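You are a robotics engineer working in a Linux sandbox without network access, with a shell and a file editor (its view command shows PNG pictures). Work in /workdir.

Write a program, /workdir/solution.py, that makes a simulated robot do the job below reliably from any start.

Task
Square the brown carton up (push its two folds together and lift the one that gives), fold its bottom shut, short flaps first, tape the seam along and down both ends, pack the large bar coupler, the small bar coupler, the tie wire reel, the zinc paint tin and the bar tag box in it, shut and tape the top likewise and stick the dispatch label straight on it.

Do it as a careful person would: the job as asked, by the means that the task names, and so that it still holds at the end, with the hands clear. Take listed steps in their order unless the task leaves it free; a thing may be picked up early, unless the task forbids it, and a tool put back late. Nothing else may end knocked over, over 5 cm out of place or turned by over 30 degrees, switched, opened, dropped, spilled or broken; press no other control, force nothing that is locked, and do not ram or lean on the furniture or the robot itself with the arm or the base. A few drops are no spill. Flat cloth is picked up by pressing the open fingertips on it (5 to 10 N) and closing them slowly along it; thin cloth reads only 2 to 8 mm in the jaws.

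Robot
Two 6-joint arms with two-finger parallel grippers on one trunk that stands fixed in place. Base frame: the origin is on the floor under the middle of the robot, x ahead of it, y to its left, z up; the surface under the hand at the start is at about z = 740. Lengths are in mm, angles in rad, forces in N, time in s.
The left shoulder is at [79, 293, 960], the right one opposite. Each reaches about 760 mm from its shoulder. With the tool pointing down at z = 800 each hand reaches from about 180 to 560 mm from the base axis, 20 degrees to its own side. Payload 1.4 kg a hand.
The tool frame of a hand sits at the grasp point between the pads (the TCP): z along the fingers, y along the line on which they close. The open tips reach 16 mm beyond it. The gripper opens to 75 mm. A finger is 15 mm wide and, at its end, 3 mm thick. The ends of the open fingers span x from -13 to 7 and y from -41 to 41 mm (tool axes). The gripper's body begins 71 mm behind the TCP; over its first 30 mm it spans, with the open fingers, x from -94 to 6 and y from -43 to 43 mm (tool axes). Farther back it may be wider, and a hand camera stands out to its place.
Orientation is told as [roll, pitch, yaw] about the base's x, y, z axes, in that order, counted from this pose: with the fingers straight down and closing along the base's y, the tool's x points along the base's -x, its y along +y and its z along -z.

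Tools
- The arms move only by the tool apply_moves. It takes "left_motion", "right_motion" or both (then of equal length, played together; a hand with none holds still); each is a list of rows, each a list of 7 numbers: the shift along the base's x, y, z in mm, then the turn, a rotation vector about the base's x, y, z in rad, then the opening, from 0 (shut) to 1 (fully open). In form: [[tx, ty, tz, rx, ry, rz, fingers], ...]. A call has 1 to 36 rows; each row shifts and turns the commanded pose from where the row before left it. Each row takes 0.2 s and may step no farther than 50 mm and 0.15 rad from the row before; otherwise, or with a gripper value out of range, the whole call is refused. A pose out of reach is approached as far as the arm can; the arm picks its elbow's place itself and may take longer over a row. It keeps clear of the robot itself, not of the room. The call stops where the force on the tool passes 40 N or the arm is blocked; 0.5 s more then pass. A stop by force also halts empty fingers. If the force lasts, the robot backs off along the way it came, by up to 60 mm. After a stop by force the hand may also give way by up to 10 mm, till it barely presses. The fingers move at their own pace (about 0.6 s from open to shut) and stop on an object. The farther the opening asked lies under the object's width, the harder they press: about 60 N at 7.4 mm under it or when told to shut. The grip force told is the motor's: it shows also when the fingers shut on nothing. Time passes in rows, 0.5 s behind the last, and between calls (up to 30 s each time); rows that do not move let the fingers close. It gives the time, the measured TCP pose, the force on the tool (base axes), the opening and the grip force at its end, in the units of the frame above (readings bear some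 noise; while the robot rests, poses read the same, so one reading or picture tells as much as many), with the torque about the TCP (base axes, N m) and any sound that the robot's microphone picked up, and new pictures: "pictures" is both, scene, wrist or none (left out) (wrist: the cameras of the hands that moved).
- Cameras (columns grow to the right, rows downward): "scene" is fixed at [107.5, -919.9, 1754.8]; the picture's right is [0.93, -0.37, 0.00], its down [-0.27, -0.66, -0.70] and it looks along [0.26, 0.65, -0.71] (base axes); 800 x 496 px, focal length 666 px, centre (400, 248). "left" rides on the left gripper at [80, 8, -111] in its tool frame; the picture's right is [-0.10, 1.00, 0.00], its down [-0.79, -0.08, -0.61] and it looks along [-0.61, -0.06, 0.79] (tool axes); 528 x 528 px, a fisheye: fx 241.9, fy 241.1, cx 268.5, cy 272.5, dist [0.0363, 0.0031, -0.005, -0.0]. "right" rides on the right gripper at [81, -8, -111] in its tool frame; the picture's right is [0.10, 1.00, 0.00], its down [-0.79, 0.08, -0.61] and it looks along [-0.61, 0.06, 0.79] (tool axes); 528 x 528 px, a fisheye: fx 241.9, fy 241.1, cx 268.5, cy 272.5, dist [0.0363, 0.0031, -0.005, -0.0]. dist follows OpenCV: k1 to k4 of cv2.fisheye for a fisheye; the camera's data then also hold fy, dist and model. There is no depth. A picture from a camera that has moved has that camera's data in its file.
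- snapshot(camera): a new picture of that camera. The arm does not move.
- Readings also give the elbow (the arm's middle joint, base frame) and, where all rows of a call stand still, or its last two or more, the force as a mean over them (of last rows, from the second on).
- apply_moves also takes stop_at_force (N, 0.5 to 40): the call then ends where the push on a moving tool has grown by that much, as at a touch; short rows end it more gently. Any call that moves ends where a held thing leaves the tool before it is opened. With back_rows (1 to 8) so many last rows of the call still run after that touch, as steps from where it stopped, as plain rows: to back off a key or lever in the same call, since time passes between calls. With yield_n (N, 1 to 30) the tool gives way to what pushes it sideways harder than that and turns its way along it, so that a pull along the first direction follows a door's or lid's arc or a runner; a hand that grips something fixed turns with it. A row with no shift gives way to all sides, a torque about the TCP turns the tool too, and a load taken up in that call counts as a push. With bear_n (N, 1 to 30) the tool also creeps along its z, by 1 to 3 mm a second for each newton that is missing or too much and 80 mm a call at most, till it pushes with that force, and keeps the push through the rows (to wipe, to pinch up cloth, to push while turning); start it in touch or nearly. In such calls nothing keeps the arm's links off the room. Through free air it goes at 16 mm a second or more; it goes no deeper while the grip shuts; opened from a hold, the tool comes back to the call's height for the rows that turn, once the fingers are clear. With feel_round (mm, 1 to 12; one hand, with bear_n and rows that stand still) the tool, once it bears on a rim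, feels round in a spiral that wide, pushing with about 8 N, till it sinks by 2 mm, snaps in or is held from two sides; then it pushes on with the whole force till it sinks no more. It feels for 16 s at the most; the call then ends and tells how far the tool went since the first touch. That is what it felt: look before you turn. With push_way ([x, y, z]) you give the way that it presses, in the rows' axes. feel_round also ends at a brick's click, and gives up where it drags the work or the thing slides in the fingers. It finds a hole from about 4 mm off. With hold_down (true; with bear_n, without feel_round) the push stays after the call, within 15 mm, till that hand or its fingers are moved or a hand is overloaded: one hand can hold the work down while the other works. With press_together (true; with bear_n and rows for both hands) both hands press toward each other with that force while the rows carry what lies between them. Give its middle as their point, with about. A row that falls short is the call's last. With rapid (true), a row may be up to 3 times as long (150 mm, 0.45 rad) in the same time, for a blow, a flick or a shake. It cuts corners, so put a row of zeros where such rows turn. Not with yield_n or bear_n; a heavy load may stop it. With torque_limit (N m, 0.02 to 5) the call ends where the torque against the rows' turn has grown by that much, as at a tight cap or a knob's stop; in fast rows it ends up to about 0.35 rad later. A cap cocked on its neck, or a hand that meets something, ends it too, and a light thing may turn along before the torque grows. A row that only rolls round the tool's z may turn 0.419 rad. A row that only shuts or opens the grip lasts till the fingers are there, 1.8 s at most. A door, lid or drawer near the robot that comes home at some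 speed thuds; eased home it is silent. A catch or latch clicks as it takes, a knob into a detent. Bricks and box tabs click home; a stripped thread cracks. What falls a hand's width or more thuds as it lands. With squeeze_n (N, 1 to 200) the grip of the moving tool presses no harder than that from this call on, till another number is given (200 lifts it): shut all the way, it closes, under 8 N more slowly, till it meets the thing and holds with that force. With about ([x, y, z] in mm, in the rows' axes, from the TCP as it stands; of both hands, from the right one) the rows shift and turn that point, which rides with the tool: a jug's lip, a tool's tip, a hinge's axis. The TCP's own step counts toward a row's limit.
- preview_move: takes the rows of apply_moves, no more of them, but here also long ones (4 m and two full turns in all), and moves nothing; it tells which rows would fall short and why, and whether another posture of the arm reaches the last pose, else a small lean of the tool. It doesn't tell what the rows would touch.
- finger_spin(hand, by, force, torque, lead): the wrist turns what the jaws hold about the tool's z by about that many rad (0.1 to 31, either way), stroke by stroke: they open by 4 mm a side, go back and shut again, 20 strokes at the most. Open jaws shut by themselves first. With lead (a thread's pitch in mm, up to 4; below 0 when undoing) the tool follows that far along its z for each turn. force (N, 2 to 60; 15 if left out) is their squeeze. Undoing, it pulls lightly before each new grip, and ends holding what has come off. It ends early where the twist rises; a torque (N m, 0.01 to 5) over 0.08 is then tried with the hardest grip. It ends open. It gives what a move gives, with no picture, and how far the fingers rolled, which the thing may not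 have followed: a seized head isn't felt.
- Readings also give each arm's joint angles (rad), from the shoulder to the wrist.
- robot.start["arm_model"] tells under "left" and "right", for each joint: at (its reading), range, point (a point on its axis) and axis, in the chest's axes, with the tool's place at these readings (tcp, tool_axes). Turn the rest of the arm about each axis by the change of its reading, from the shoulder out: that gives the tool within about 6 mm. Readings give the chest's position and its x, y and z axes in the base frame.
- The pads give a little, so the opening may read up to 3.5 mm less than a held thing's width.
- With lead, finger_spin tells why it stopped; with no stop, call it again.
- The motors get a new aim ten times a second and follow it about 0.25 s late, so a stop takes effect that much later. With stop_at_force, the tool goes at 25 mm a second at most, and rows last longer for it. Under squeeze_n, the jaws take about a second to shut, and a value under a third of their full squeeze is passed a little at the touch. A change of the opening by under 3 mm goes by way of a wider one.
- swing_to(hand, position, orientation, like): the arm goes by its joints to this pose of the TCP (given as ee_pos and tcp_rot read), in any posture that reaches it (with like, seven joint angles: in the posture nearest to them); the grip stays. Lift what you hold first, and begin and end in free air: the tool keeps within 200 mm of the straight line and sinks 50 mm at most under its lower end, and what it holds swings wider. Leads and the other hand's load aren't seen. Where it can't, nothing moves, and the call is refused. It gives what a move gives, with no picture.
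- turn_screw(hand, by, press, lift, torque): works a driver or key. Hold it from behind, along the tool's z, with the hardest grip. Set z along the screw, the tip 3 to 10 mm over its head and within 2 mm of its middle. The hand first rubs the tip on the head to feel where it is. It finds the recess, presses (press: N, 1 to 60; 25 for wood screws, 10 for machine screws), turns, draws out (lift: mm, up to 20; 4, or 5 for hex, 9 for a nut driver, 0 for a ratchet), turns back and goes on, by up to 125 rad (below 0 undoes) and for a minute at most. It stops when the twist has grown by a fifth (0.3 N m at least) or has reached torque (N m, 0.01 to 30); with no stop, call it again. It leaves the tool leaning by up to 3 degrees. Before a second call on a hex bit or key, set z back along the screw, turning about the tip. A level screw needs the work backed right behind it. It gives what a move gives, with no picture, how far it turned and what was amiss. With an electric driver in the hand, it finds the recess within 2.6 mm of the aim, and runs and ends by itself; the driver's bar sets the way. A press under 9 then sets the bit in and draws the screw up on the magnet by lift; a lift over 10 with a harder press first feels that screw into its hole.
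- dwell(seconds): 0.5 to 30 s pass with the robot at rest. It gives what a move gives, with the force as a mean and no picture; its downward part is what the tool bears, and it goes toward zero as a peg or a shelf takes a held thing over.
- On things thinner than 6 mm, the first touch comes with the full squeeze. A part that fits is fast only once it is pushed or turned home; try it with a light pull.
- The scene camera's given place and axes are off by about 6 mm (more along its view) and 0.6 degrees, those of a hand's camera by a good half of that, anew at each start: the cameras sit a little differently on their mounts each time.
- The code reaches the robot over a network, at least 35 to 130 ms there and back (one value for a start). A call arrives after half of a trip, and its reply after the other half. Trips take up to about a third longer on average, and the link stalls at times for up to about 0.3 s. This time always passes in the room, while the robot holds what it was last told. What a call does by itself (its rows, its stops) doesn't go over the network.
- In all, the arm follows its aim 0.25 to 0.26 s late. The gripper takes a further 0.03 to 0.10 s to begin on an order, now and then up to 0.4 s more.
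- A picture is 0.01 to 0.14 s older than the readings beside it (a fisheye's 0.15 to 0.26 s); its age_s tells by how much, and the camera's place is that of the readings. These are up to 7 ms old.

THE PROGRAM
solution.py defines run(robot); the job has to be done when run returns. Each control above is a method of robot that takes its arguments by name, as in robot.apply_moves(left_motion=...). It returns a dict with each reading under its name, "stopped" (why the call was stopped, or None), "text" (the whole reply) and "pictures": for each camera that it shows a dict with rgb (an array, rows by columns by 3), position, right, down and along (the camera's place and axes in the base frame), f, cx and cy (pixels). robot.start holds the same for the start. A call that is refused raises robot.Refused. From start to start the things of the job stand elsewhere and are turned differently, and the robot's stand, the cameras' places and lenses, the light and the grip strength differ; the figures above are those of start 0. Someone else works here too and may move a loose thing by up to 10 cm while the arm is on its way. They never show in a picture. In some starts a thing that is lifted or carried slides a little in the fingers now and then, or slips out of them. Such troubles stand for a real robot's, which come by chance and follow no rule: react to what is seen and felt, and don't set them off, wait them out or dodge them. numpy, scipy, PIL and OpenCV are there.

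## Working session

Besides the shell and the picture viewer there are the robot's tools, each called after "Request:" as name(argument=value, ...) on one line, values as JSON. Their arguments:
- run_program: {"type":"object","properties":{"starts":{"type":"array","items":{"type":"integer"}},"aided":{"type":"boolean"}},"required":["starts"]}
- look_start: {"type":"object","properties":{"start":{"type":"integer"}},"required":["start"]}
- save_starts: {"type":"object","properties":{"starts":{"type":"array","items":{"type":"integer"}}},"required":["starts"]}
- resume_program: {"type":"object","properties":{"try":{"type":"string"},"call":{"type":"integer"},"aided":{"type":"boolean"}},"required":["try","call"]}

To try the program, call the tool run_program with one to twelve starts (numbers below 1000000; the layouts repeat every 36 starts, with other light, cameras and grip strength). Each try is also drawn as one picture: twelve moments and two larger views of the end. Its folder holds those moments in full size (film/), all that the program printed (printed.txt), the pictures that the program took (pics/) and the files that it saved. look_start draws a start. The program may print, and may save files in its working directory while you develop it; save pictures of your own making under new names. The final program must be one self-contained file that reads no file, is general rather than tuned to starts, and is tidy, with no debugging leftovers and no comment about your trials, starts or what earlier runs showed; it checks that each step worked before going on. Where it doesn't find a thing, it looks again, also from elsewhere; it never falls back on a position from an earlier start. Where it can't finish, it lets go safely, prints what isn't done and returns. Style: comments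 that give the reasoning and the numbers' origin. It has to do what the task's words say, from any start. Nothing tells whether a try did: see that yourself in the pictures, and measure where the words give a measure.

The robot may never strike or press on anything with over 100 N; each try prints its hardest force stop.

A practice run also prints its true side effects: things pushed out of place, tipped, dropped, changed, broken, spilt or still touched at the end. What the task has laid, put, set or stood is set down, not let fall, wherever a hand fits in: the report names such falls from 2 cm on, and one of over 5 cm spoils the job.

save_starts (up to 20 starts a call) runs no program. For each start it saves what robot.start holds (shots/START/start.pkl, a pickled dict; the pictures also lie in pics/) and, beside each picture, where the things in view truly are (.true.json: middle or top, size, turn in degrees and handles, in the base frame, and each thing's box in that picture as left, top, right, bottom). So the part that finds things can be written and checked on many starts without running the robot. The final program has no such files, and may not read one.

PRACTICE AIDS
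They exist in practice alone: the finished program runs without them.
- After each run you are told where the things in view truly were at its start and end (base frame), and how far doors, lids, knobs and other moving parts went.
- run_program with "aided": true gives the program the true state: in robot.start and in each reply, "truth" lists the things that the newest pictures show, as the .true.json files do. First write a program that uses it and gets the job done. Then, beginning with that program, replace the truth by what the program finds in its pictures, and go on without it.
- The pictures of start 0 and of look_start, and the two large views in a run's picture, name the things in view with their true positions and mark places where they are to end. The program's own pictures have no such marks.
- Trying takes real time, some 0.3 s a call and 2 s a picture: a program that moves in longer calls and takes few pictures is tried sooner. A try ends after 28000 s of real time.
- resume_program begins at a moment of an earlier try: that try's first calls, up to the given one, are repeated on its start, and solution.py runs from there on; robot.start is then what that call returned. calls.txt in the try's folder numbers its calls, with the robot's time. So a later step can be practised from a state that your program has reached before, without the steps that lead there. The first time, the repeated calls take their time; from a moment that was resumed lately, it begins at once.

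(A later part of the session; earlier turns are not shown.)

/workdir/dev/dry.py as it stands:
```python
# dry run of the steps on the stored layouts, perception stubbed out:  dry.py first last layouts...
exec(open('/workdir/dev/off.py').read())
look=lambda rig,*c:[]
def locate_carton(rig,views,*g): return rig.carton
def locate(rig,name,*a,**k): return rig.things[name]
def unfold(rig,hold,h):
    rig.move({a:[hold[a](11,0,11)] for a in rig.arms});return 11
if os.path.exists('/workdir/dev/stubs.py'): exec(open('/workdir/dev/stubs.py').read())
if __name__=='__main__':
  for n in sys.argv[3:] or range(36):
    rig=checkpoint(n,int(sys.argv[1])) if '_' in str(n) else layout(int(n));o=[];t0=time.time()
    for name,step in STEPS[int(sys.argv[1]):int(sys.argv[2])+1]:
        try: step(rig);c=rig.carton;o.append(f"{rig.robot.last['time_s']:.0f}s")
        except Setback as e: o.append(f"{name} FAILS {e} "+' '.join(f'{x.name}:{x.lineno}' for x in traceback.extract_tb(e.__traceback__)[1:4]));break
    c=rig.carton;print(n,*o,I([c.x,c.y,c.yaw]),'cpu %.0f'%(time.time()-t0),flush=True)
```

```bash
cd /workdir; pgrep -fa stress.py; grep -c . tmp/s1.txt tmp/s2.txt; grep FAIL tmp/s1.txt tmp/s2.txt | cut -c1-260; wc -l src/*.py
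```

```text
tmp/s1.txt:26
tmp/s2.txt:19
tmp/s1.txt:39 L3 FAIL4 38s [slip tape  371,-355,-34,740,3] [slip tape  296,-22,22,740,0] [slip tape  424,-14,97,740,0] [moved small 617,391] the right hand cannot get at the tape gun tape>run_gun>fetch_gun>move_gun>free_up [moved zinc  303,70] [slip tape  404,
tmp/s1.txt:58 L22 FAIL8 28s the right hand has no room (-108 mm at best) pack>line_up>best
tmp/s2.txt:111 L3 FAIL8 43s [slip large 231,145,78,740,0] [moved tie w 160,281] the left hand cannot get at the tie wire reel pack>take_up>pass_on>shift>free_up
tmp/s2.txt:119 L11 FAIL12 70s [slip tape  557,-217,71,740,3] the right hand cannot get at the tape gun tape>return_gun>fetch_gun>move_gun>free_up
tmp/s2.txt:123 L15 FAIL12 69s [slip small 400,108,-152,740,2] [slip tape  614,-10,-52,740,0] the right hand has no room (-205 mm at best) tape>return_gun>move_gun>move_gun>line_up the right hand cannot get at the tape gun tape>return_gun>move_gun>free_up>shove
    32 src/00_head.py
    89 src/10_geometry.py
   242 src/20_arm.py
   202 src/30_things.py
   413 src/40_motion.py
   340 src/50_vision.py
   144 src/55_calibrate.py
   252 src/57_survey.py
   112 src/58_handle.py
   177 src/60_square.py
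   157 src/62_turn.py
   148 src/64_flaps.py
   373 src/66_tape.py
   263 src/68_pack.py
   156 src/70_label.py
   109 src/90_run.py
  3209 total
```

```bash
cd /workdir; pkill -f stress.py; (python3 dev/stress.py "[39,119,123]" > tmp/s3.txt 2>&1 &); (python3 dev/stress.py "[12,30,58,111]" > tmp/s4.txt 2>&1 &); cat src/58_handle.py src/66_tape.py
```

```text
# ---------------------------------------------------------------------------------------------
# Handling things
# ---------------------------------------------------------------------------------------------

def line_up(rig, relook, way, choices, arms, cost=None, **rules):
    """Bring the hands to the beginning of the best way(arm, *choice) and look from there. It
    returns each arm's choice, once the thing that relook(views) finds has stayed in its place."""
    for _ in range(4):
        chosen, beside = {}, len(arms) == 1
        for arm in arms[::-1]:
            chosen[arm] = rig.best(arm, partial(way, arm), choices(arm) if callable(choices) else choices,
                                   cost, **{"beside": beside, **rules})
            beside = way(arm, *chosen[arm])[::2]
        rig.travel({arm: way(arm, *chosen[arm])[0] for arm in arms})
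        before = {arm: arm.aim for arm in rig.arms}
        relook(look(rig, *[arm.name for arm in arms]))
        strayed = [arm for arm in rig.arms if arm.aim is not before[arm]]  # for a second look
        park(rig, *[arm for arm in strayed if arm not in arms])
        starts = {arm: way(arm, *chosen[arm])[0] for arm in arms}
        if all(norm(aim.point - before[arm].point) < 12
               and norm(turn_between(aim.axes, before[arm].axes)) < 0.15 for arm, aim in starts.items()):
            rig.travel({arm: starts[arm] for arm in arms if arm in strayed})
            return chosen
    raise Setback("the thing does not stay in its place")


def park(rig, *arms):
    rig.travel({arm: PARKED[arm.name] for arm in arms
                if norm(arm.aim.point - PARKED[arm.name].point) > 1})


def lower(rig, arm, way, *more):
    """Go down a way, with a halt to make sure of the aim before its last 20 mm."""
    low = [aim for aim in way if aim.point[2] < way[-1].point[2] + 20]
    rig.move({arm: way[:-len(low)]})
    rig.settle(arm, within=2)
    rig.move({arm: [*low, *more]}, 45)


def take(rig, arm, name, width, held, down, *up):
    """Come down around a thing, grasp it and lift it."""
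    rig.fallen.append(name)  # if this goes wrong, it does not lie as it seemed to
    lower(rig, arm, down)
    if arm.lag[2] > 9:
        raise Setback(f"a finger has come down on the {name}")
    rig.grasp(arm, rig.things[name], width, held)
    rig.fallen.pop()
    rig.move({arm: [aim.but(gap=0) for aim in up]}, 60)


def put(rig, arm, thing, down, up):
    """Set the load down as `thing` by the way `down`, and leave it by the way `up`. The gun's
    heavy nose may have sagged in the fingers, and is pressed level."""
    press, sag = (6, 25) if thing.name == GUN else (2.5, 12)
    lower(rig, arm, [aim.but(gap=0) for aim in down], down[-1].but(gap=0, force=-press * UP))
    if arm.lag[2] > sag + 10 * rig.attempt:
        raise Setback(f"the {thing.name} has come down on something")
    rig.release(arm, thing, down[-1].gap)
    rig.move({arm: [aim.but(gap=max(aim.gap, arm.aim.gap)) for aim in up]})


def shove(rig, name, steps):
    """Push a good, or the gun by its roll, with the shut fingertips 15 mm below its top.
    `steps` maps the ways (x, y) by which it might be pushed to their merits."""
    def way(_, step, *pose):
        body, step = rig.things[name].prisms()[name == GUN], vec(*step, 0)
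        hull = body.hull() - body.frame.origin
        touch = Aim(body.frame.origin + (hull @ unit(step)).min() * unit(step)
                    + (hull[:, 2].max() - 15) * UP, pointing(*pose))
        first = touch.shifted(-18 * unit(step))
        return [first.shifted(45 * UP), first, touch.shifted(step), first.shifted(step + 45 * UP)]

    def possible(arm):
        choices = list(itertools.product(steps, range(-90, 91, 20), (30, 42, 55, 75, 100),
                                         range(-180, 180, 45)))
        for part, ignore in ((slice(2), ()), (slice(2, 4), (name,))):
            choices = choices and list(itertools.compress(choices, rig.rate(
                arm, [way(arm, *choice)[part] for choice in choices], touch=("bench",),
                ignore=("carton lower", *ignore), beside=[PARKED[rig.other(arm).name]]) > 1))
        return choices

    options = {arm: possible(arm) for arm in rig.arms}
    arm = max(options, key=lambda arm: max((steps[step] for step, *_ in options[arm]), default=-np.inf))
    if not options[arm]:
        raise Setback(f"neither hand can get at the {name}")
    park(rig, rig.other(arm))
    choice = line_up(rig, partial(locate, rig, name), lambda *choice: way(*choice)[:2], options[arm],
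                     [arm], lambda step, heading, dip, roll: abs(dip - 75) / 20 - steps[step],
                     ignore=("carton lower",), touch=("bench",))[arm]
    print("  shove", name, I(choice[0]), choice[1:], I([steps[choice[0]], max(steps.values())]))  # DEV
    rig.fallen.append(name)
    rig.settle(arm, within=2)
    rig.move({arm: way(arm, *choice)}, 40)
    find_fallen(rig, name)


def free_up(rig, name, room):
    """Shove a thing out of a corner, or into reach, until room(thing) is enough for a grip."""
    for _ in range(3):
        thing = rig.things[name]
        if thing.foot >= FLOOR or room(thing) > 2:
            return
        hull = np.vstack([prism.hull() for prism in thing.prisms()])

        def free(step):
            swept = np.linspace(hull, hull + step, 9)
            return (rig.bench.distance(thing.frame.world(thing.centre) + step) < -40
                    and all(shape.distance(swept).min() > min(shape.distance(hull).min(), 2) - 1
                            for shape in rig.obstacles((name,))))

        steps = [length * rz(bearing)[:, 0] for length in (40, 80) for bearing in range(0, 360, 30)]
        shove(rig, name, {(*step[:2],): room(thing.changed(step)) for step in filter(free, steps)})
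# ---------------------------------------------------------------------------------------------
# Taping
# ---------------------------------------------------------------------------------------------

# The gun is held across its handle, 50 mm ahead of its middle, with the tool's x to the nose.
GUN_IN_HAND = Frame(vec(-50, 0, -7), rx(180))
# The roller's way, counted from the middle of the seam: the corners begin and end, the tape ends.
CORNER_RADIUS = ROLLER_RADIUS + 6
CORNER_IN = LENGTH / 2 + CARD - 6
CORNER_OUT = CORNER_IN + CORNER_RADIUS * math.pi / 2
TAPE_END = CORNER_OUT + 39  # nearly half way down, where the tape from the other mouth ends
HOLD_DOWN = 16.0  # pressed on the bench with this, the carton does not slide away from the roller


def on_seam(carton, held, way, slope, push=0.0, off=0.0):
    """The gun's roller so far along its way from right to left. At a `slope` of 90 degrees the
    gun's nose points down, at 0 to the right."""
    level = np.clip(way, -CORNER_IN, CORNER_IN)
    bend = np.clip((way - level) / CORNER_RADIUS, -math.pi / 2, math.pi / 2)
    surface = carton.frame.child((0, level, LONG_RIM + CARD / 2 - 6), about(0, -bend))
    return Aim(surface(0, way - level - bend * CORNER_RADIUS, CORNER_RADIUS + off),
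               carton.frame.axes @ pointing(0, 0, slope - 90) @ rx(180) @ held.axes.T,
               force=-push * surface.axes[:, 2], at=held.world(ROLLER))


def taping_way(carton, held):
    """Up the right end and on to the top, along the seam, down the left end, and away until the
    tape parts, 100 mm from where it sticks. It sticks from some 4 N on. The roller is lifted round
    the corners, where the long flaps' ends would catch it."""
    def high(*rows):
        return [on_seam(carton, held, *row) for row in rows]

    def low(*rows):
        """With the hand between the robot's beam below and the left arm above. At over 22
        degrees the blade would scrape the left wall."""
        rises = [880 - on_seam(carton, held, way, 0).point[2] for way, *_ in rows]
        return [on_seam(carton, held, way, np.clip(rise / 3, -12, 22), *rest)
                for rise, (way, *rest) in zip(rises, rows)]
    top, side = CORNER_IN - 8, CORNER_OUT + 4
    corner = [(top, 0), *[(way, 0, 5) for way in np.linspace(top + 5, side - 3, 6)], (side, 0, 4)]
    return (high((-TAPE_END, 106, 0, 40), (-TAPE_END, 106, 0, 6)),
            high((-TAPE_END, 106), (-TAPE_END, 106, 5), (-side + 3, 106, 5),
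                 *[(-way, np.interp(way, (top, side), (95, 106)), 0, 5) for way, *_ in corner[::-1]]),
            high((-top, 95), (-top, 95, 5), (-70, 87, 5)),
            high((0, 50, 5), (50, 15, 5)) + low((top - 10, 5)),
            low((top + 2, 5), *corner),
            low((side,), (side, 5), (TAPE_END, 5), (TAPE_END,), (TAPE_END - 10, 0, 35)),
            high((CORNER_OUT + 15, 30, 0, 70), (CORNER_OUT - 6, 45, 0, 92)))


def on_both_flaps(carton, along, dip, angle, above=0.0):
    """The left hand's open fingertips on both long flaps, 68 mm from their creases."""
    across = FLAP / 2 * (sin(max(carton.upper[2], angle - 8)) - sin(max(carton.upper[3], angle - 8)))
    return Aim(carton.frame(across, along, LONG_RIM + 7 + 68 * cos(angle) + above),
               pointing(carton.yaw - 90, dip), min(WIDTH + CARD - 136 * sin(angle), FULL_GAP),
               -np.interp(angle, (45, 85, 90), (0, 8, HOLD_DOWN)) * UP)


def shutting_way(carton, along, dip):
    return [on_both_flaps(carton, along, dip, 45, 40),
            *[on_both_flaps(carton, along, dip, angle) for angle in range(45, 91, 5)]]


def steadying_way(carton, across, along, heading, dip, roll):
    """The left fingertips press the carton on the bench, so that it does not give way."""
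    aim = Aim(carton.frame(across, along, LONG_RIM + 5), pointing(heading, dip, roll))
    return [aim.shifted(30 * UP), aim, aim.but(force=-HOLD_DOWN * UP)]


def plan_steadying(rig, beside):
    """The arms cross here, and have but a few millimetres to spare."""
    carton = rig.carton

    def merits(choices):
        ways = [steadying_way(carton, *choice) for choice in choices]
        room = rig.rate(rig.left, [[*way, resisting(way[-1], beside[-1])] for way in ways],
                        touch=("carton",), beside=beside)
        across, along = np.abs(choices[:, 0]), choices[:, 1]
        return room - np.maximum.reduce([(across - along) / 12, across - 45, along - 45])

    choices = list(itertools.product((-30, 0, 30), (-20, 10, 40), range(-70, -19, 10),
                                     range(25, 66, 10), range(-60, 121, 30)))
    merit, choice = rig.hunt(merits, choices, vec(10, 10, 5, 4, 12), np.geomspace(1.5, 0.3, 6), 100, 10)
    print("  steady", I([merit]), I(choice))  # DEV
    return steadying_way(carton, *choice)


def resisting(hold, roller):
    """The left hand takes up half of the roller's sideways push."""
    return hold.but(force=-HOLD_DOWN * UP - roller.force * (0.5, 0.5, 0))


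def swung(gun, angle):
    """The gun after its handle has been pushed round. It turns about the far rim of its hub."""
    middle = gun.frame.world(LIES[gun.lie] @ vec(140, 26, 0))
    place = middle + rz(angle) @ (gun.frame.origin - middle)
    return replace(gun, x=place[0], y=place[1], yaw=gun.yaw + angle)


def gun_grip(gun):
    """When the gun lies on its back, its side plate covers the handle from 45 mm on."""
    return GUN_IN_HAND.child((23 * (gun.lie != FLAT), 0, 0))


def at_gun(gun, held, gap=48.0):
    return Aim(gun.frame(*GUN_CENTRE), gun.frame.axes @ held.axes.T, gap, at=held.world(GUN_CENTRE))


def gun_way(gun, skew):
    """The wrist cannot roll far enough to face the handle squarely. So the open fingers come
    down astride it at a `skew`, and swing it round by that much."""
    grip, spot = at_gun(swung(gun, skew), gun_grip(gun)), gun_grip(gun).local(ZERO)
    astride = grip.shifted(gun.frame(*spot) - swung(gun, skew).frame(*spot)).but(gap=FULL_GAP)
    return [astride.shifted(70 * UP), astride.shifted(35 * UP), astride, grip, grip.shifted(45 * UP)]


SKEWS = [(skew,) for skew in range(-40, 61, 2)]
AT_GUN = {"ignore": (GUN,), "touch": ("bench",)}


def locate_gun(rig, views):
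    """The gun belongs where it was first seen from close by, or where someone else has put it."""
    known, gun = rig.things[GUN], locate(rig, GUN, views)
    if rig.gun_home is None or (at_home(rig, known) and apart(known, gun) > 35 and not rig.attempt):
        rig.gun_home = gun


def at_home(rig, gun):
    """Three quarters of what the task allows."""
    return (gun.lie == FLAT and apart(gun, rig.gun_home) < 38
            and abs(wrap(gun.yaw - rig.gun_home.yaw)) < 22)


def handy(rig, gun):
    """Whether the right hand can take the gun there in the grip for taping."""
    return rig.rate(rig.right, [gun_way(gun, *skew) for skew in SKEWS], beside=False, **AT_GUN).max() > 7


def handy_places(rig, gun):
    """Places to the right of the carton where the gun can be taken without a skew."""
    places = [replace(gun, x=x, y=y, yaw=yaw) for x in range(180, 520, 30)
              for y in range(-720, -300, 30) for yaw in (-120, -90, 45, 60, 75, 90)]
    points = np.array([np.vstack([prism.hull()[::5] for prism in place.prisms()]) for place in places])
    room = np.min([shape.distance(points).min(1) for shape in rig.obstacles((GUN,))], 0)
    places = [place for place in itertools.compress(places, room > 25)
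              if rig.bench.distance(place.frame.world(vec((-40, 0, 0), (200, 0, 0)))).max() < -15]
    if len(places) < 2:
        raise Setback("there is no place to lay the gun")
    room = rig.rate(rig.right, [gun_way(place, 0) for place in places], beside=False, **AT_GUN)
    merits = room - [apart(gun, place) / 40 + abs(wrap(gun.yaw - place.yaw)) / 30 for place in places]
    return [places[i] for i in np.argsort(-merits)[:40]]


def slanted(gun, spin, pitch):
    """A grip on the handle that does for carrying only. Spun round, the fingers have their broad
    side toward the roll, and must keep further from it."""
    axes = rz(spin) @ ry(pitch) @ rx(180)
    behind = gun_grip(gun).origin[0] + spin / 12 + abs(pitch) / 5
    return Frame(behind * axes[0] - vec(0, 0, 5), axes.T)


def move_gun(rig, places):
    """Take the gun by its handle at whatever slant the hand can, and lay it at one of the places."""
    right = rig.right

    def way(held, *places):
        return [at_gun(place, held).shifted(z * UP) for place in places for z in (60, 35, 0)]

    def whole_way(_, grip, place):
        return way(slanted(gun, *grip), rig.things[GUN], place)

    def room(gun):
        return rig.rate(right, [way(slanted(gun, *grip), gun) for grip in grips], beside=False,
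                        **AT_GUN).max() - 3

    if not right.load:
        gun, body = rig.things[GUN], HAND_BODY * vec(1, right.side, 1, 1)
        grips = [grip for grip in itertools.product((0, 180), range(-50, 51, 10))
                 if all((prism.distance(body[:, :3]) > body[:, 3] + 8).all()
                        for prism in gun.prisms(slanted(gun, *grip)))]
        free_up(rig, GUN, room)
        choices = list(itertools.product(grips, places))
        if len(places) == 1 and rig.rate(right, [whole_way(right, *choice) for choice in choices],
                                         **AT_GUN).max() < 3:  # no grip serves both ends
            move_gun(rig, handy_places(rig, places[0]))
        grip, _ = line_up(rig, partial(locate_gun, rig), whole_way, choices, [right],
                          lambda grip, place: (abs(grip[1]) + places.index(place)) / 8, **AT_GUN)[right]
        print("  move gun", grip, len(grips))  # DEV
        aims = way(slanted(gun, *grip), rig.things[GUN])
        take(rig, right, GUN, SIZES[GUN][1], slanted(gun, *grip), aims[1:], aims[1])
    place, = rig.best(right, partial(way, right.load.frame), zip(places),
                      lambda place: places.index(place) / 8, least=-10, **AT_GUN)
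    aims = way(right.load.frame, place)
    rig.travel({right: aims[1].but(gap=0)}, pace=0.5)
    put(rig, right, place, aims[1:], aims[:1])


def topple_gun(rig):
    """If the gun has landed upright, the hand could not lay it down. So it is pushed over by the
    top of its roll, toward its side plate; it goes after some 40 mm."""
    for _ in range(2):
        gun = rig.things[GUN]
        if gun.lie in (ON_ROLL, ON_ROLLER):
            shove(rig, GUN, {tuple(-60 * gun.prisms()[1].frame.axes[:2, 2]): 0})


def fetch_gun(rig):
    """Get the gun into the grip for taping, however it lies or is held."""
    right = rig.right

    def way(_, skew):
        return gun_way(rig.things[GUN], skew)

    if right.load and norm(turn_between(right.load.frame.axes, GUN_IN_HAND.axes)) > 0.17:
        move_gun(rig, handy_places(rig, right.load.thing))
    if not right.load:
        topple_gun(rig)
        if not handy(rig, rig.things[GUN]):
            move_gun(rig, handy_places(rig, rig.things[GUN]))
        skew, = line_up(rig, partial(locate_gun, rig), way, SKEWS, [right], lambda skew: 2 * abs(skew),
                        least=4, **AT_GUN)[right]
        print("  gun", skew)  # DEV
        aims = way(right, skew)
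        take(rig, right, GUN, SIZES[GUN][1], gun_grip(rig.things[GUN]), aims[1:-1], aims[-1])
    if right.load.thing.lie == ON_BACK:
        turn_gun_over(rig)


def turn_gun_over(rig):
    """The gun has been picked up from its back. The left hand takes the end of the handle, and
    rolls it over while the right hand lets go. At this place the gun hangs as steeply as both
    wrists allow, so that its weight does not twist it out of the fingers."""
    left, right = rig.arms
    gun, place = replace(right.load.thing, lie=FLAT), vec(305, 120, 972)
    grip = Aim(place, pointing(40, 0, -32), at=GUN_IN_HAND(50, 0, 0))
    ends = [Aim(place, pointing(-50, 58, roll), at=vec(-3, 0, 94)) for roll in (-90, 0, 90)]
    first = grip.but(at=right.load.frame(50, 0, 0))
    park(rig, left)
    rig.travel({right: first}, pace=0.6)
    rig.travel({left: ends[0].back(50).but(gap=50)})
    rig.settle(left, right)
    rig.move({left: [ends[0].but(gap=50)]}, 45)
    peek("right", "left")  # DEV
    hand_on(rig, right, gun, Frame(vec(-3, 0, 44), ry(-90)))
    rig.move({left: ends[:1], right: [first.back(60).but(gap=50)]}, 45)
    rig.move({left: ends[1:], right: [grip.back(60).but(gap=50)]})
    rig.settle(left, right)
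    peek("right", "left")  # DEV
    rig.move({right: [grip.but(gap=50)]}, 45)
    hand_on(rig, left, gun, GUN_IN_HAND)
    rig.move({right: [grip], left: [ends[-1].back(50).but(gap=50)]}, 45)


def hand_on(rig, giver, gun, held):
    taker = rig.other(giver)
    rig.grasp(taker, gun, SIZES[GUN][1], held)
    giver.load = None
    rig.move({giver: [giver.aim], taker: [taker.aim]})  # the weight passes over
    rig.grip(giver, 50)


def check_gun(rig):
    """See by its roll of tape how the gun lies in the hand: it may slide or tilt on the pads."""
    right, load = rig.right, rig.right.load

    def slid(x):
        return Frame(vec(x[0], 0, x[1]), ry(x[2])).child(load.frame.origin, load.frame.axes)
    result = fit(look(rig, "right"),
                 lambda x: load.thing.prisms(right.tool.child(slid(x).origin, slid(x).axes))[1:2],
                 (12, 4, 3), 22, spacing=6)
    print("  in hand", result.x, result.support)  # DEV
    if result.support < 0.5:
        return_gun(rig)
        raise Setback("the gun has turned in the fingers")
    right.load = replace(load, frame=slid(result.x))


def lay_gun(rig, place):
    """Lay the gun down from the grip for taping, and with the open fingers swing it into place."""
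    right = rig.right
    skew, = rig.best(right, partial(gun_way, place), SKEWS, lambda skew: 2 * abs(skew), **AT_GUN)
    above, _, astride, grip, lifted = gun_way(place, skew)
    laid = at_gun(swung(place, skew), right.load.frame)
    # The handle has play between the fingers, and the arm gives as it pushes.
    play = (np.clip(skew, -10, 10) + skew / 2) * place.frame.axes[:, 1]
    rig.travel({right: lifted.but(gap=0)}, pace=0.6)
    put(rig, right, place, [lifted, laid], [grip, astride.shifted(play).but(gap=grip.gap), astride, above])


def return_gun(rig):
    right, home = rig.right, rig.gun_home
    gun = rig.things.get(GUN)
    if right.load or (not at_home(rig, gun) and (gun.lie != FLAT or handy(rig, home))):
        fetch_gun(rig)
        lay_gun(rig, home if handy(rig, home) else handy_places(rig, home)[0])
    if not at_home(rig, rig.things[GUN]):
        move_gun(rig, [home])
    gun = locate(rig, GUN, look(rig, "right", "scene"))
    print("  gun back", I([apart(gun, home), gun.yaw - home.yaw]))  # DEV
    if not at_home(rig, gun):
        raise Setback("the gun is not back in its place")


def roll(rig, aims):
    """Lead the roller through the aims while the left hand holds the carton."""
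    left, right = rig.arms
    rig.move({right: aims, left: [resisting(left.aim, aim) for aim in aims]}, 30)
    if not aims[-1].force.any():
        rig.settle(right)
    if norm(right.lag) > 15:
        raise Setback("the roller has left its way")
    print("  roller", I(rig.carton.frame.local(right.tool(*right.aim.at))))  # DEV


def check_tape(rig):
    """Look for tape, which is twice as warm in colour as card, on the seam and both ends."""
    frame, views = rig.carton.frame, look(rig, "scene")
    for where, normal, spots in (
            ("right end", -frame.axes[:, 1], [(0, -LENGTH / 2 - CARD, z) for z in (22, 32, 42)]),
            ("left end", frame.axes[:, 1], [(0, LENGTH / 2 + CARD, z) for z in (22, 32, 42)]),
            ("seam", UP, [(x, y, LONG_RIM + 2) for x in (-8, 8) for y in range(-112, 113, 14)])):
        spots = frame.world(np.array(spots))
        for _ in range(4):
            good = [view for view in views if view.sees(spots).all()
                    and (unit(view.frame.origin - spots) @ normal).min() > 0.3]
            if any((view.colours(view.project(spots)[None])[..., 0] > 0.76).all() for view in good):
                break
            views = look_afresh(rig, spots.mean(0), normal)
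        else:
            raise Setback(f"there is no tape on the {where}")


def run_gun(rig):
    """Hold the long flaps shut and run the gun over the seam and both ends."""
    left, right = rig.arms
    crease_long_flaps(rig)
    if not right.load:
        put_right(rig, folding=False)
    fetch_gun(rig)
    rig.travel({right: taping_way(rig.carton, right.load.frame)[0][0]}, pace=0.6)
    chosen = line_up(rig, partial(locate_carton, rig),
                     lambda _, *choice: shutting_way(rig.carton, *choice), FLATTENING_CHOICES, [left],
                     flattening_cost, ignore=("carton",))[left]
    print("  shut", chosen)  # DEV
    check_gun(rig)
    rig.move({left: shutting_way(rig.carton, *chosen)[:1]})
    rig.settle(left, within=2.5)
    rig.maybe = rig.carton, replace(rig.carton, upper=SHUT)
    rig.move({left: shutting_way(rig.carton, *chosen)}, 50)
    carton = rig.note(rig.maybe[1])
    *first, middle, corner, end, away = taping_way(carton, right.load.frame)
    steady = plan_steadying(rig, [*corner[::2], end[-1], *end[1:3]])
    for part in first:
        roll(rig, part)
    rig.move({left: [left.aim.eased(), left.aim.eased().shifted(60 * UP)]})
    rig.travel({left: PARKED["left"]})
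    rig.move({right: middle}, 45)
    rig.travel({left: steady[0]}, berth=12)
    rig.move({left: steady}, 50)
    for part in (corner, end):
        roll(rig, part)
    rig.move({left: steady[::-1]})
    rig.travel({left: PARKED["left"]}, berth=12)
    rig.move({right: away}, 60)


def tape(rig):
    if not rig.tape_laid:
        run_gun(rig)
        rig.tape_laid = True
    return_gun(rig)
    rig.tape_laid = False
    check_tape(rig)
```

```bash
cd /workdir; cat src/00_head.py src/30_things.py src/90_run.py; cat dev/stress.py
```

```text
"""Erect, tape, pack, shut and label the brown carton with two light arms.

The arms are soft and read their own poses badly, so the program

* first calibrates both arms and all cameras on the outline of the flat carton,
* keeps a model of everything on the bench, which it fits to new pictures before it touches a
  thing and after each step, to see whether the step worked,
* asks for forces rather than positions wherever a hand presses on something.

Lengths are in mm, forces in N and torques in N m. Joint angles and rotation vectors are in rad,
all other angles in degrees. Sizes of the things and of the hand were measured in pictures.
"""
import copy
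import itertools
import math
import re
from contextlib import suppress
from dataclasses import dataclass, field, replace
from functools import partial

import cv2
import numpy as np
from scipy.ndimage import gaussian_filter1d
from scipy.spatial.transform import Rotation

cv2.setNumThreads(1)

BENCH = 740.0  # height of the bench top, as the task gives it


class Setback(Exception):
    """A move or a step did not come out as it should."""
# ---------------------------------------------------------------------------------------------
# The things on the bench
# ---------------------------------------------------------------------------------------------

@dataclass(frozen=True)
class Prism:
    """A convex outline (anticlockwise, in the frame's x and y) drawn out to +-`half` along z."""
    name: str
    frame: Frame
    outline: np.ndarray
    half: float

    @property
    def extent(self):
        return np.r_[np.abs(self.outline).max(0), self.half]

    @property
    def round(self):
        return len(self.outline) > 8

    def distance(self, points):
        """From the points to the box, or for a round outline the cylinder, that holds it."""
        local = self.frame.local(points)
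        if self.round:
            beyond = np.stack([norm(local[..., :2]), np.abs(local[..., 2])], -1) - self.extent[1:]
        else:
            beyond = np.abs(local) - self.extent
        return norm(np.maximum(beyond, 0)) + np.minimum(beyond.max(-1), 0)

    def hull(self):
        """Points all over its sides."""
        ring = np.vstack(np.linspace(self.outline, np.roll(self.outline, 1, 0),
                                     24 // len(self.outline), endpoint=False))
        return self.frame.world(np.vstack([np.c_[ring, np.full(len(ring), z)]
                                           for z in np.linspace(-self.half, self.half, 4)]))

    def balls(self):
        """Balls (x, y, z, radius) that nearly fill it."""
        radius = max(self.extent.min(), 8)
        reach = np.maximum(self.extent - radius, 0)
        spots = np.array(list(itertools.product(*(
            np.linspace(-r, r, 1 + math.ceil(1.5 * r / radius)) for r in reach))))
        if self.round:
            spots[:, :2] *= np.minimum(reach[0] / (norm(spots[:, :2]) + 1e-9), 1)[:, None]
        return np.c_[self.frame.world(spots), np.full(len(spots), radius + 2)]


def block(name, frame, size):
    corners = np.array([(1, 1), (-1, 1), (-1, -1), (1, -1)]) * vec(*size[:2]) / 2
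    return Prism(name, frame, corners, size[2] / 2)


def rod(name, frame, diameter, length, sides=20):
    angles = np.arange(sides) * 2 * math.pi / sides
    return Prism(name, frame, diameter / 2 * np.c_[np.cos(angles), np.sin(angles)], length / 2)


LARGE, SMALL, REEL, TIN, TAGS = ("large bar coupler", "small bar coupler", "tie wire reel",
                                 "zinc paint tin", "bar tag box")
GUN, LABEL, FEEDER = "tape gun", "dispatch label", "label feeder"
# Length, width and height. A thing's own x runs along its length.
SIZES = {LARGE: (60, 37, 32), SMALL: (50, 30, 26), REEL: (56, 56, 30), TIN: (52, 52, 40),
         TAGS: (75, 45, 30), GUN: (127, 20, 58), FEEDER: (118, 120, 75), LABEL: (114, 76, 0.4)}
GOODS = LARGE, SMALL, REEL, TIN, TAGS
WEIGHTS = {LARGE: 3.2, SMALL: 1.5, REEL: 1.5, TIN: 1.2, TAGS: 0.6, GUN: 4.0}  # as the wrist tells
# The gun's length, width and frame are those of its handle, with x toward the nose.
ROLLER, ROLLER_RADIUS = vec(227.5, -32, 0), 12.0
TAPE_ROLL, GUN_CENTRE = vec(125, 26.5, 0), vec(112, 15, 0)
LABEL_LEAD = 26.0  # the label's middle lies so far before the feeder's; 24 mm of it stand free
# All things lie flat at first. One that slips out of the fingers may come to lie otherwise.
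# The last two are the gun standing on the end of its handle and on the rim of its roll or roller.
FLAT, ON_SIDE, ON_END, ON_BACK, ON_ROLL, ON_ROLLER = range(6)
LIES = np.eye(3), rx(90), rz(90) @ ry(-90) @ rx(180), rx(180), ry(-21) @ rx(-90), ry(-6.7) @ rx(90)
OTHER_LIES = {LARGE: [ON_END], SMALL: [ON_END], REEL: [ON_SIDE], TIN: [ON_SIDE],
              TAGS: [ON_SIDE, ON_END], GUN: [ON_BACK, ON_ROLL, ON_ROLLER], FEEDER: []}
# The robot's own beam and mast.
TRUNK = (block("trunk", Frame(vec(35, 0, 823), np.eye(3)), (250, 900, 60)),
         rod("trunk", Frame(vec(-59, 0, 1300), np.eye(3)), 70, 900))


@dataclass(frozen=True)
class Thing:
    name: str
    x: float
    y: float
    yaw: float
    foot: float = BENCH
    lie: int = FLAT

    @property
    def size(self):
        return np.abs(LIES[self.lie]) @ SIZES[self.name]

    @property
    def round(self):
        """Whether it looks the same from all sides."""
        return self.name in (REEL, TIN) and self.lie == FLAT

    @property
    def frame(self):
        return Frame(vec(self.x, self.y, self.foot + self.size[2] / 2), rz(self.yaw))

    @property
    def centre(self):
        """Its centre of gravity, in its frame."""
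        return LIES[self.lie] @ GUN_CENTRE * (self.name == GUN)

    def changed(self, by):
        return replace(self, x=self.x + by[0], y=self.y + by[1], yaw=self.yaw + by[2])

    def taken(self, held):
        """The thing as a hand's load, lying at the frame `held` in it."""
        return Load(self, held, np.vstack([prism.balls() for prism in self.prisms(held)]),
                    WEIGHTS[self.name], held.world(self.centre))

    def prisms(self, frame=None):
        name, frame = self.name, (frame or self.frame).child(ZERO, LIES[self.lie])
        if name == GUN:  # its side plate matters only when that is on top
            return [block(name, frame, (127, 20, 28)),
                    rod(name, frame.child(TAPE_ROLL), 106, 49),
                    rod(name, frame.child(ROLLER), 2 * ROLLER_RADIUS, 52),
                    block(name, frame.child((135, 0, -27)), (180, 62, 2))][:3 + (self.lie != FLAT)]
        length, width, height = SIZES[name]
        if name in (LARGE, SMALL):  # hexagonal bars lying on a flat
            return [rod(name, frame.child(ZERO, rz(90) @ rx(90)), width, length, 6)]
        if name in (REEL, TIN):
            return [rod(name, frame, width, height)]
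        label = block(name, frame.child((LABEL_LEAD, 0, height / 2)), SIZES[LABEL])
        return [block(name, frame, SIZES[name]), label][:1 + (name == FEEDER)]


LENGTH, WIDTH, CARD, FLAP = 240.0, 170.0, 3.5, 86.0  # inside sizes, card thickness, flap depth
LONG_RIM, SHORT_RIM = 50.5, 47.0  # from the walls' middle to the long and short flaps' creases
FLOOR = BENCH + 2 * CARD
SIDES = ("left", "right", "near", "far")
OPEN, SHUT = (0.0,) * 4, (90.0,) * 4


@dataclass(frozen=True)
class Carton:
    """The carton. Its frame is in the middle of the four walls: x to the far long wall, y to the
    left end and z out of the upper mouth. When it is `lying`, that mouth faces the robot and the
    far wall is on top. `corner` is 2 degrees when it is flat and 90 when it is square."""
    x: float
    y: float
    yaw: float
    lying: bool = True
    corner: float = 2.0
    upper: tuple = OPEN  # how far the flaps are folded in, in the order of SIDES
    lower: tuple = OPEN
    name = "carton"

    @property
    def frame(self):
        if self.lying:
            height = CARD + WIDTH / 2 * sin(self.corner)
        else:
            height = LONG_RIM + max(CARD / 2, FLAP * cos(min(self.lower[2:])))
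        return Frame(vec(self.x, self.y, BENCH + height), rz(self.yaw) @ ry(-90 * self.lying))

    @property
    def ground(self):
        """The level frame on the bench under the carton's middle."""
        return Frame(vec(self.x, self.y, BENCH), rz(self.yaw))

    @property
    def taped(self):
        return SHUT in (self.upper, self.lower)

    def changed(self, by):
        """The carton with x, y, yaw and, if given, its corner changed by so much."""
        return replace(self, x=self.x + by[0], y=self.y + by[1], yaw=self.yaw + by[2],
                       corner=max(self.corner + sum(by[3:]), 1))

    def covers(self, points):
        return (np.abs(self.ground.local(points)[..., :2]) < (WIDTH / 2, LENGTH / 2)).all(-1)

    def folded(self, **angles):
        return replace(self, upper=tuple(map(angles.get, SIDES, self.upper)))

    def wall(self, side):
        """The frame in the middle of a wall: x out of the carton, y along the wall, z as ours."""
        across = vec(sin(self.corner), -cos(self.corner), 0)
        middle, heading = {"left": (vec(0, LENGTH / 2, 0), self.corner),
                           "right": (vec(0, -LENGTH / 2, 0), self.corner + 180),
                           "near": (-WIDTH / 2 * across, 180), "far": (WIDTH / 2 * across, 0)}[side]
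        return self.frame.child(middle, rz(heading)).child((CARD / 2, 0, 0))

    def flap(self, side, angle, end=1):
        """The frame in the middle of a flap's crease: x out of its outer face, z to its edge."""
        rim = SHORT_RIM if side in SIDES[:2] else LONG_RIM
        return self.wall(side).child((0, 0, end * rim), rx(90 - 90 * end) @ ry(-angle))

    def prisms(self):
        parts = []
        for i, side in enumerate(SIDES):
            span, rim = (WIDTH, SHORT_RIM) if i < 2 else (LENGTH, LONG_RIM)
            parts.append(block(f"carton {side} wall", self.wall(side), (CARD, span, 2 * rim)))
            for end, word, angles in ((1, "upper", self.upper), (-1, "lower", self.lower)):
                middle = self.flap(side, angles[i], end).child((0, 0, FLAP / 2))
                parts.append(block(f"carton {word} {side} flap", middle, (CARD, span - 6, FLAP)))
        return parts
# ---------------------------------------------------------------------------------------------
# The job
# ---------------------------------------------------------------------------------------------

ATTEMPTS = 8
# Each step takes up the work from whatever state an earlier attempt at it has left.
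STEPS = (("find the things", survey),
         ("square the carton up", square_up),
         ("stand it with its bottom up", stand_up),
         ("fold the bottom in", fold_in),
         ("tape the bottom", tape),
         ("turn the carton over", turn_over),
         *[(f"pack the {name}", partial(pack, name=name)) for name in GOODS],
         ("fold the top in", fold_in),
         ("tape the top", tape),
         ("lay the label on", lay_label),
         ("press the label down", press_label))


def back_out(rig, arm):
    """A way out of a tight spot, in steps toward more room; in doubt up and backward."""
    steps = unit(np.array(list(itertools.product((-1, 0, 1), (-1, 0, 1), (0, 1))), float))
    way = [arm.aim]
    for _ in range(12):
        tries = [way[-1].shifted(20 * step).but(axes=ry(tilt) @ way[-1].axes)
                 for tilt in (0, -5) for step in steps]
        room = rig.rate(arm, [[aim] for aim in tries], enough=40)
        bias = steps @ (5 * UP - 4 * way[-1].axes[:, 2])
        best = np.argmax(room + np.r_[bias, bias - 2])
        way.append(tries[best])
        if len(way) > 3 and room[best] > 30:
            break
    return way


def let_go(rig):
    """Take the forces off, and bring the hands into the open, as far as that goes."""
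    with suppress(Setback):
        rig.move({arm: [Aim(arm.tool(*TIP), arm.tool.axes, arm.aim.gap)] for arm in rig.arms}, 40)
    for arm in rig.arms:
        with suppress(Setback):
            if not arm.load and arm.aim.gap < arm.gap - 1.5:  # the fingers pinch something
                rig.grip(arm, min(arm.gap + 20, FULL_GAP))
    for arm in rig.arms * 2:
        with suppress(Setback):
            if rig.rate(arm, [[arm.aim]], enough=40)[0] < 30:
                rig.move({arm: back_out(rig, arm)}, 60)


def recover(rig):
    """After a setback, free the hands and see how things now are."""
    let_go(rig)
    if rig.bench is None:
        return
    park(rig, *[arm for arm in rig.arms if not arm.load])
    locate_carton(rig, look(rig, "left", "right"), *rig.maybe)
    if GUN in rig.fallen:
        find_fallen(rig, GUN)
    if rig.fallen or rig.left.holds(*GOODS) or rig.attempt in (3, 6):
        review_goods(rig)
    for arm in rig.arms[:1 + (rig.carton.lower != SHUT)]:  # the right hand may go on packing
        if arm.holds(*GOODS):
            leave(rig, arm)
    park(rig, *[arm for arm in rig.arms if not arm.load])


def carry_out(rig, task, step):
    """Try a step until it works; it returns whether it did."""
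    for rig.attempt in range(ATTEMPTS):
        try:
            if rig.attempt:
                recover(rig)
            rig.maybe = ()
            step(rig)
            return True
        except Setback as setback:
            print(f"{task}: {setback}")
            failed(rig, setback)  # DEV
    return False


def clear_away(rig):
    """Lay down what the hands still hold, and take them away from the work."""
    for arm in rig.arms:
        if arm.holds(GUN):
            return_gun(rig)
        elif arm.holds(*GOODS):
            leave(rig, arm)
    park(rig, *rig.arms)


def finish(rig, cleanly):
    for _ in range(3):
        try:
            if not cleanly:
                let_go(rig)
            clear_away(rig)
            return
        except Setback as setback:
            print(f"clearing away: {setback}")
            cleanly = False


def run(robot):
    rig, left_over = Rig(robot), list(STEPS)
    while left_over and carry_out(rig, *left_over[0]):
        left_over.pop(0)
    finish(rig, not left_over)
    print("Not done: " + "; ".join(task for task, _ in left_over) if left_over else "All done.")
# planning stress test with perfect perception: stress.py first last [step]; saves the state at a give-up in tmp/st/
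exec(open('/workdir/dev/dry.py').read().split("if __name__")[0])
import contextlib
os.makedirs('/workdir/tmp/st',exist_ok=True)
if not os.path.exists('/workdir/tmp/faults.pkl'):
    pickle.dump([[a.faults for a in load(os.path.basename(d))[1].arms] for d in sorted(glob.glob('/workdir/runs/08[489]*'))],open('/workdir/tmp/faults.pkl','wb'))
FAULTS=pickle.load(open('/workdir/tmp/faults.pkl','rb'));R=np.random.default_rng(0);NOTES=[];PSLIP=0;LANDED={}
def clash(rig,t):
    h=np.vstack([p.hull() for p in t.prisms()])
    return min(s.distance(h).min() for s in rig.obstacles((t.name,'carton lower')[:1+(rig.carton.lower==SHUT)]))<0.5 or rig.bench.distance(t.frame.world(t.centre))>-25 or (rig.carton.covers(t.frame.world(t.centre))!=(t.foot>=FLOOR))
def land(rig,t,c):
    lies=[FLAT]*3+OTHER_LIES[t.name]+[ON_BACK]*(t.name==GUN);lie=lies[R.integers(len(lies))]
    inside=t.name!=GUN and rig.carton.lower==SHUT and rig.carton.covers(c)
    for k in range(3000):
        n=replace(t,x=0,y=0,yaw=R.uniform(-180,180) if t.name!=GUN else math.degrees(math.atan2(*rig.right.tool.axes[1::-1,2]))+R.normal(0,20+k/30),lie=lie,foot=FLOOR if inside else BENCH)
        p=c-n.frame.world(n.centre)+R.normal(0,5+0.1*(c[2]-BENCH)+k/20,3);n=replace(n,x=p[0],y=p[1])
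        if not clash(rig,n): return n
_am=Fake.apply_moves
def _am2(s,**k):
    rig=RIG;names=[f.name for f in traceback.extract_stack()]
    for a in rig.arms:
        rows=k.get(a.name+'_motion',[])
        if a.holds(GUN,*GOODS) and ('follow' in names) and R.random()<PSLIP*len(rows):
            n=R.integers(len(rows))+1;o=_am(s,**{h:r[:n] for h,r in k.items()});_t(rig,o)
            t=LANDED[a.load.thing.name]=land(rig,a.load.thing,a.tool.world(a.load.centre));a.gap=0
            NOTES.append(f"[slip {t.name[:5]} {I([t.x,t.y,t.yaw,t.foot,t.lie])}]");return dict(o,stopped='slip')
    return _am(s,**k)
Fake.apply_moves=_am2
_ff=find_fallen
def find_fallen(rig,name):
    c=sys._getframe(1).f_locals.get('choice');t=rig.things[name];rig.fallen=[n for n in rig.fallen if n!=name]
    if name in LANDED: rig.note(LANDED.pop(name))
    elif c: rig.note(replace(t.changed((*(c[0]+R.normal(0,6,2)),R.normal(0,12))),lie=FLAT if t.lie>ON_BACK else t.lie))
def locate_carton(rig,views,*g):
    who=sys._getframe(1).f_code.co_name
    if who in('carry','square_up','slide_flat'): rig.note(rig.carton.changed(R.normal((-6*(who=='carry'),0,0),(7,4,2))))
    return rig.carton
def locate(rig,name,*a,**k):
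    t=rig.things[name]
    if name in GOODS and t.foot<FLOOR and R.random()<PSLIP*25:
        for _ in range(50):
            n=t.changed(R.uniform(60,100)*rz(R.uniform(0,360))[:,0])
            if not clash(rig,n): NOTES.append(f"[moved {name[:5]} {I([n.x,n.y])}]");return rig.note(n)
    return rig.note(t.changed(R.normal(0,(1.5,1.5,1))))
def failed(rig,e):
    if 'slipped' not in str(e):
        s=f"{e} "+'>'.join(x.name for x in traceback.extract_tb(e.__traceback__)[1:6])
        if not NOTES or re.sub(r'-?\d+','',s)!=re.sub(r'-?\d+','',NOTES[-1]): NOTES.append(s)
def setup(seed):
    global R,PSLIP
    R=np.random.default_rng(seed);rig=layout(seed%36);NOTES.clear();LANDED.clear();PSLIP=(seed//36%2)*0.0025
    for a,f in zip(rig.arms,FAULTS[R.integers(len(FAULTS))]): a.faults=f;rig.reset(a,75)
    d=R.normal(0,3,3)*(1,1,0)
    for t in list(rig.things.values()): rig.things[t.name]=t.changed(d+R.normal(0,(1.5,1.5,1)))
    rig.bench=replace(rig.bench,frame=Frame(rig.bench.frame.origin+R.normal(0,5,3)*(1,1,0),rig.bench.frame.axes));return rig
def restore(seed):
    global RIG
    rig=shot(0);f=rig.robot._r;blob,f.o=pickle.load(open(f'/workdir/tmp/st/{seed}.pkl','rb'));RIG=rig=_loads(blob,rig.robot);rig.attempt=0;return rig
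if __name__=='__main__':
  for seed in eval(sys.argv[1]):
    if seed%36 in(8,18) and len(sys.argv)<3: continue
    rig=setup(seed);ok='ok';t0=time.time()
    with contextlib.redirect_stdout(open(f'/workdir/tmp/st/{seed}.txt','w')):
        for i,step in enumerate(STEPS[1:],1):
            try: good=carry_out(rig,*step)
            except Exception as e: NOTES.append('CRASH '+repr(e)+'>'.join(f'{x.name}:{x.lineno}' for x in traceback.extract_tb(e.__traceback__)[1:]));good=False
            if not good: ok=f'FAIL{i}';pickle.dump((_dumps(rig),rig.robot._r.o),open(f'/workdir/tmp/st/{seed}.pkl','wb'));break
    print(seed,f'L{seed%36}',ok,f'{time.time()-t0:.0f}s',*NOTES,flush=True)
```

```bash
cd /workdir; cut -c1-420 tmp/s3.txt tmp/s4.txt; pgrep -fa stress.py
```

```text
39 L3 ok 57s [slip tape  371,-355,-34,740,3] [slip tape  296,-22,22,740,0] the right hand has no room (-10 mm at best) tape>run_gun>fetch_gun>move_gun>line_up
119 L11 FAIL12 57s [slip tape  557,-217,71,740,3] neither hand can get at the tape gun tape>return_gun>fetch_gun>move_gun>free_up
123 L15 FAIL12 79s [slip small 400,108,-152,740,2] [slip tape  614,-10,-52,740,0] the right hand has no room (-205 mm at best) tape>return_gun>move_gun>move_gun>line_up neither hand can get at the tape gun tape>return_gun>move_gun>free_up>shove
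12 L12 ok 49s
30 L30 ok 40s
58 L22 ok 46s
111 L3 FAIL8 63s [slip large 231,145,78,740,0] [moved tie w 160,281] neither hand can get at the tie wire reel pack>take_up>pass_on>shift>free_up
```

```bash
cd /workdir; cat dev/b.py; python3 dev/b.py final; wc solution.py; python3 -m pyflakes solution.py 2>&1 | head; grep -n "DEV\|peek\|failed(" solution.py | head; awk 'length>110' solution.py | wc -l
```

```text
#!/usr/bin/env python3
"""b.py final | b.py [-x extra.py] [-r rundir step] [-u upto] [-v]"""
import sys,glob,pickle,zlib,base64
a=sys.argv[1:]
s='\n\n'.join(open(f).read() for f in sorted(glob.glob('/workdir/src/*.py')))
if 'final' in a: s=''.join(l for l in s.splitlines(True) if not l.rstrip().endswith('# DEV'))
else:
    s+=open('/workdir/dev/tail.py').read()
    if '-v' in a: s+='VERBOSE=True\n'
    if '-t' in a: s+=f'LIMIT={a[a.index("-t")+1]}\n'
    if '-a' in a: s+=f'ATTEMPTS={a[a.index("-a")+1]}\n'
    if '-s' in a: s+=f'SPAN={a[a.index("-s")+1]}\n'
    if '-u' in a: s+=f'UPTO={a[a.index("-u")+1]}\n'
    for i in [i for i,x in enumerate(a) if x in('-r','-m')]:  # -r run step | -m run view step
        L=pickle.load(open(f'/workdir/runs/{a[i+1]}/log.pkl','rb'))
        if a[i]=='-r': cp=L['cps'][int(a[i+2])]
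        else: m=L['views'][int(a[i+2])];cp=(int(a[i+3]),m['call'],m['rig'],m['truth'])
        s+=f'RESUMES.append(({a[i]=="-m"},{base64.b64encode(zlib.compress(pickle.dumps(cp)))!r}))\n';print('resume',a[i+1],'call',cp[1])
    if '-x' in a: s+=open(a[a.index('-x')+1]).read()
open('/workdir/solution.py','w').write(s);compile(s,'solution.py','exec')
  3205  19533 157613 solution.py
python3.13: No module named pyflakes
1
```

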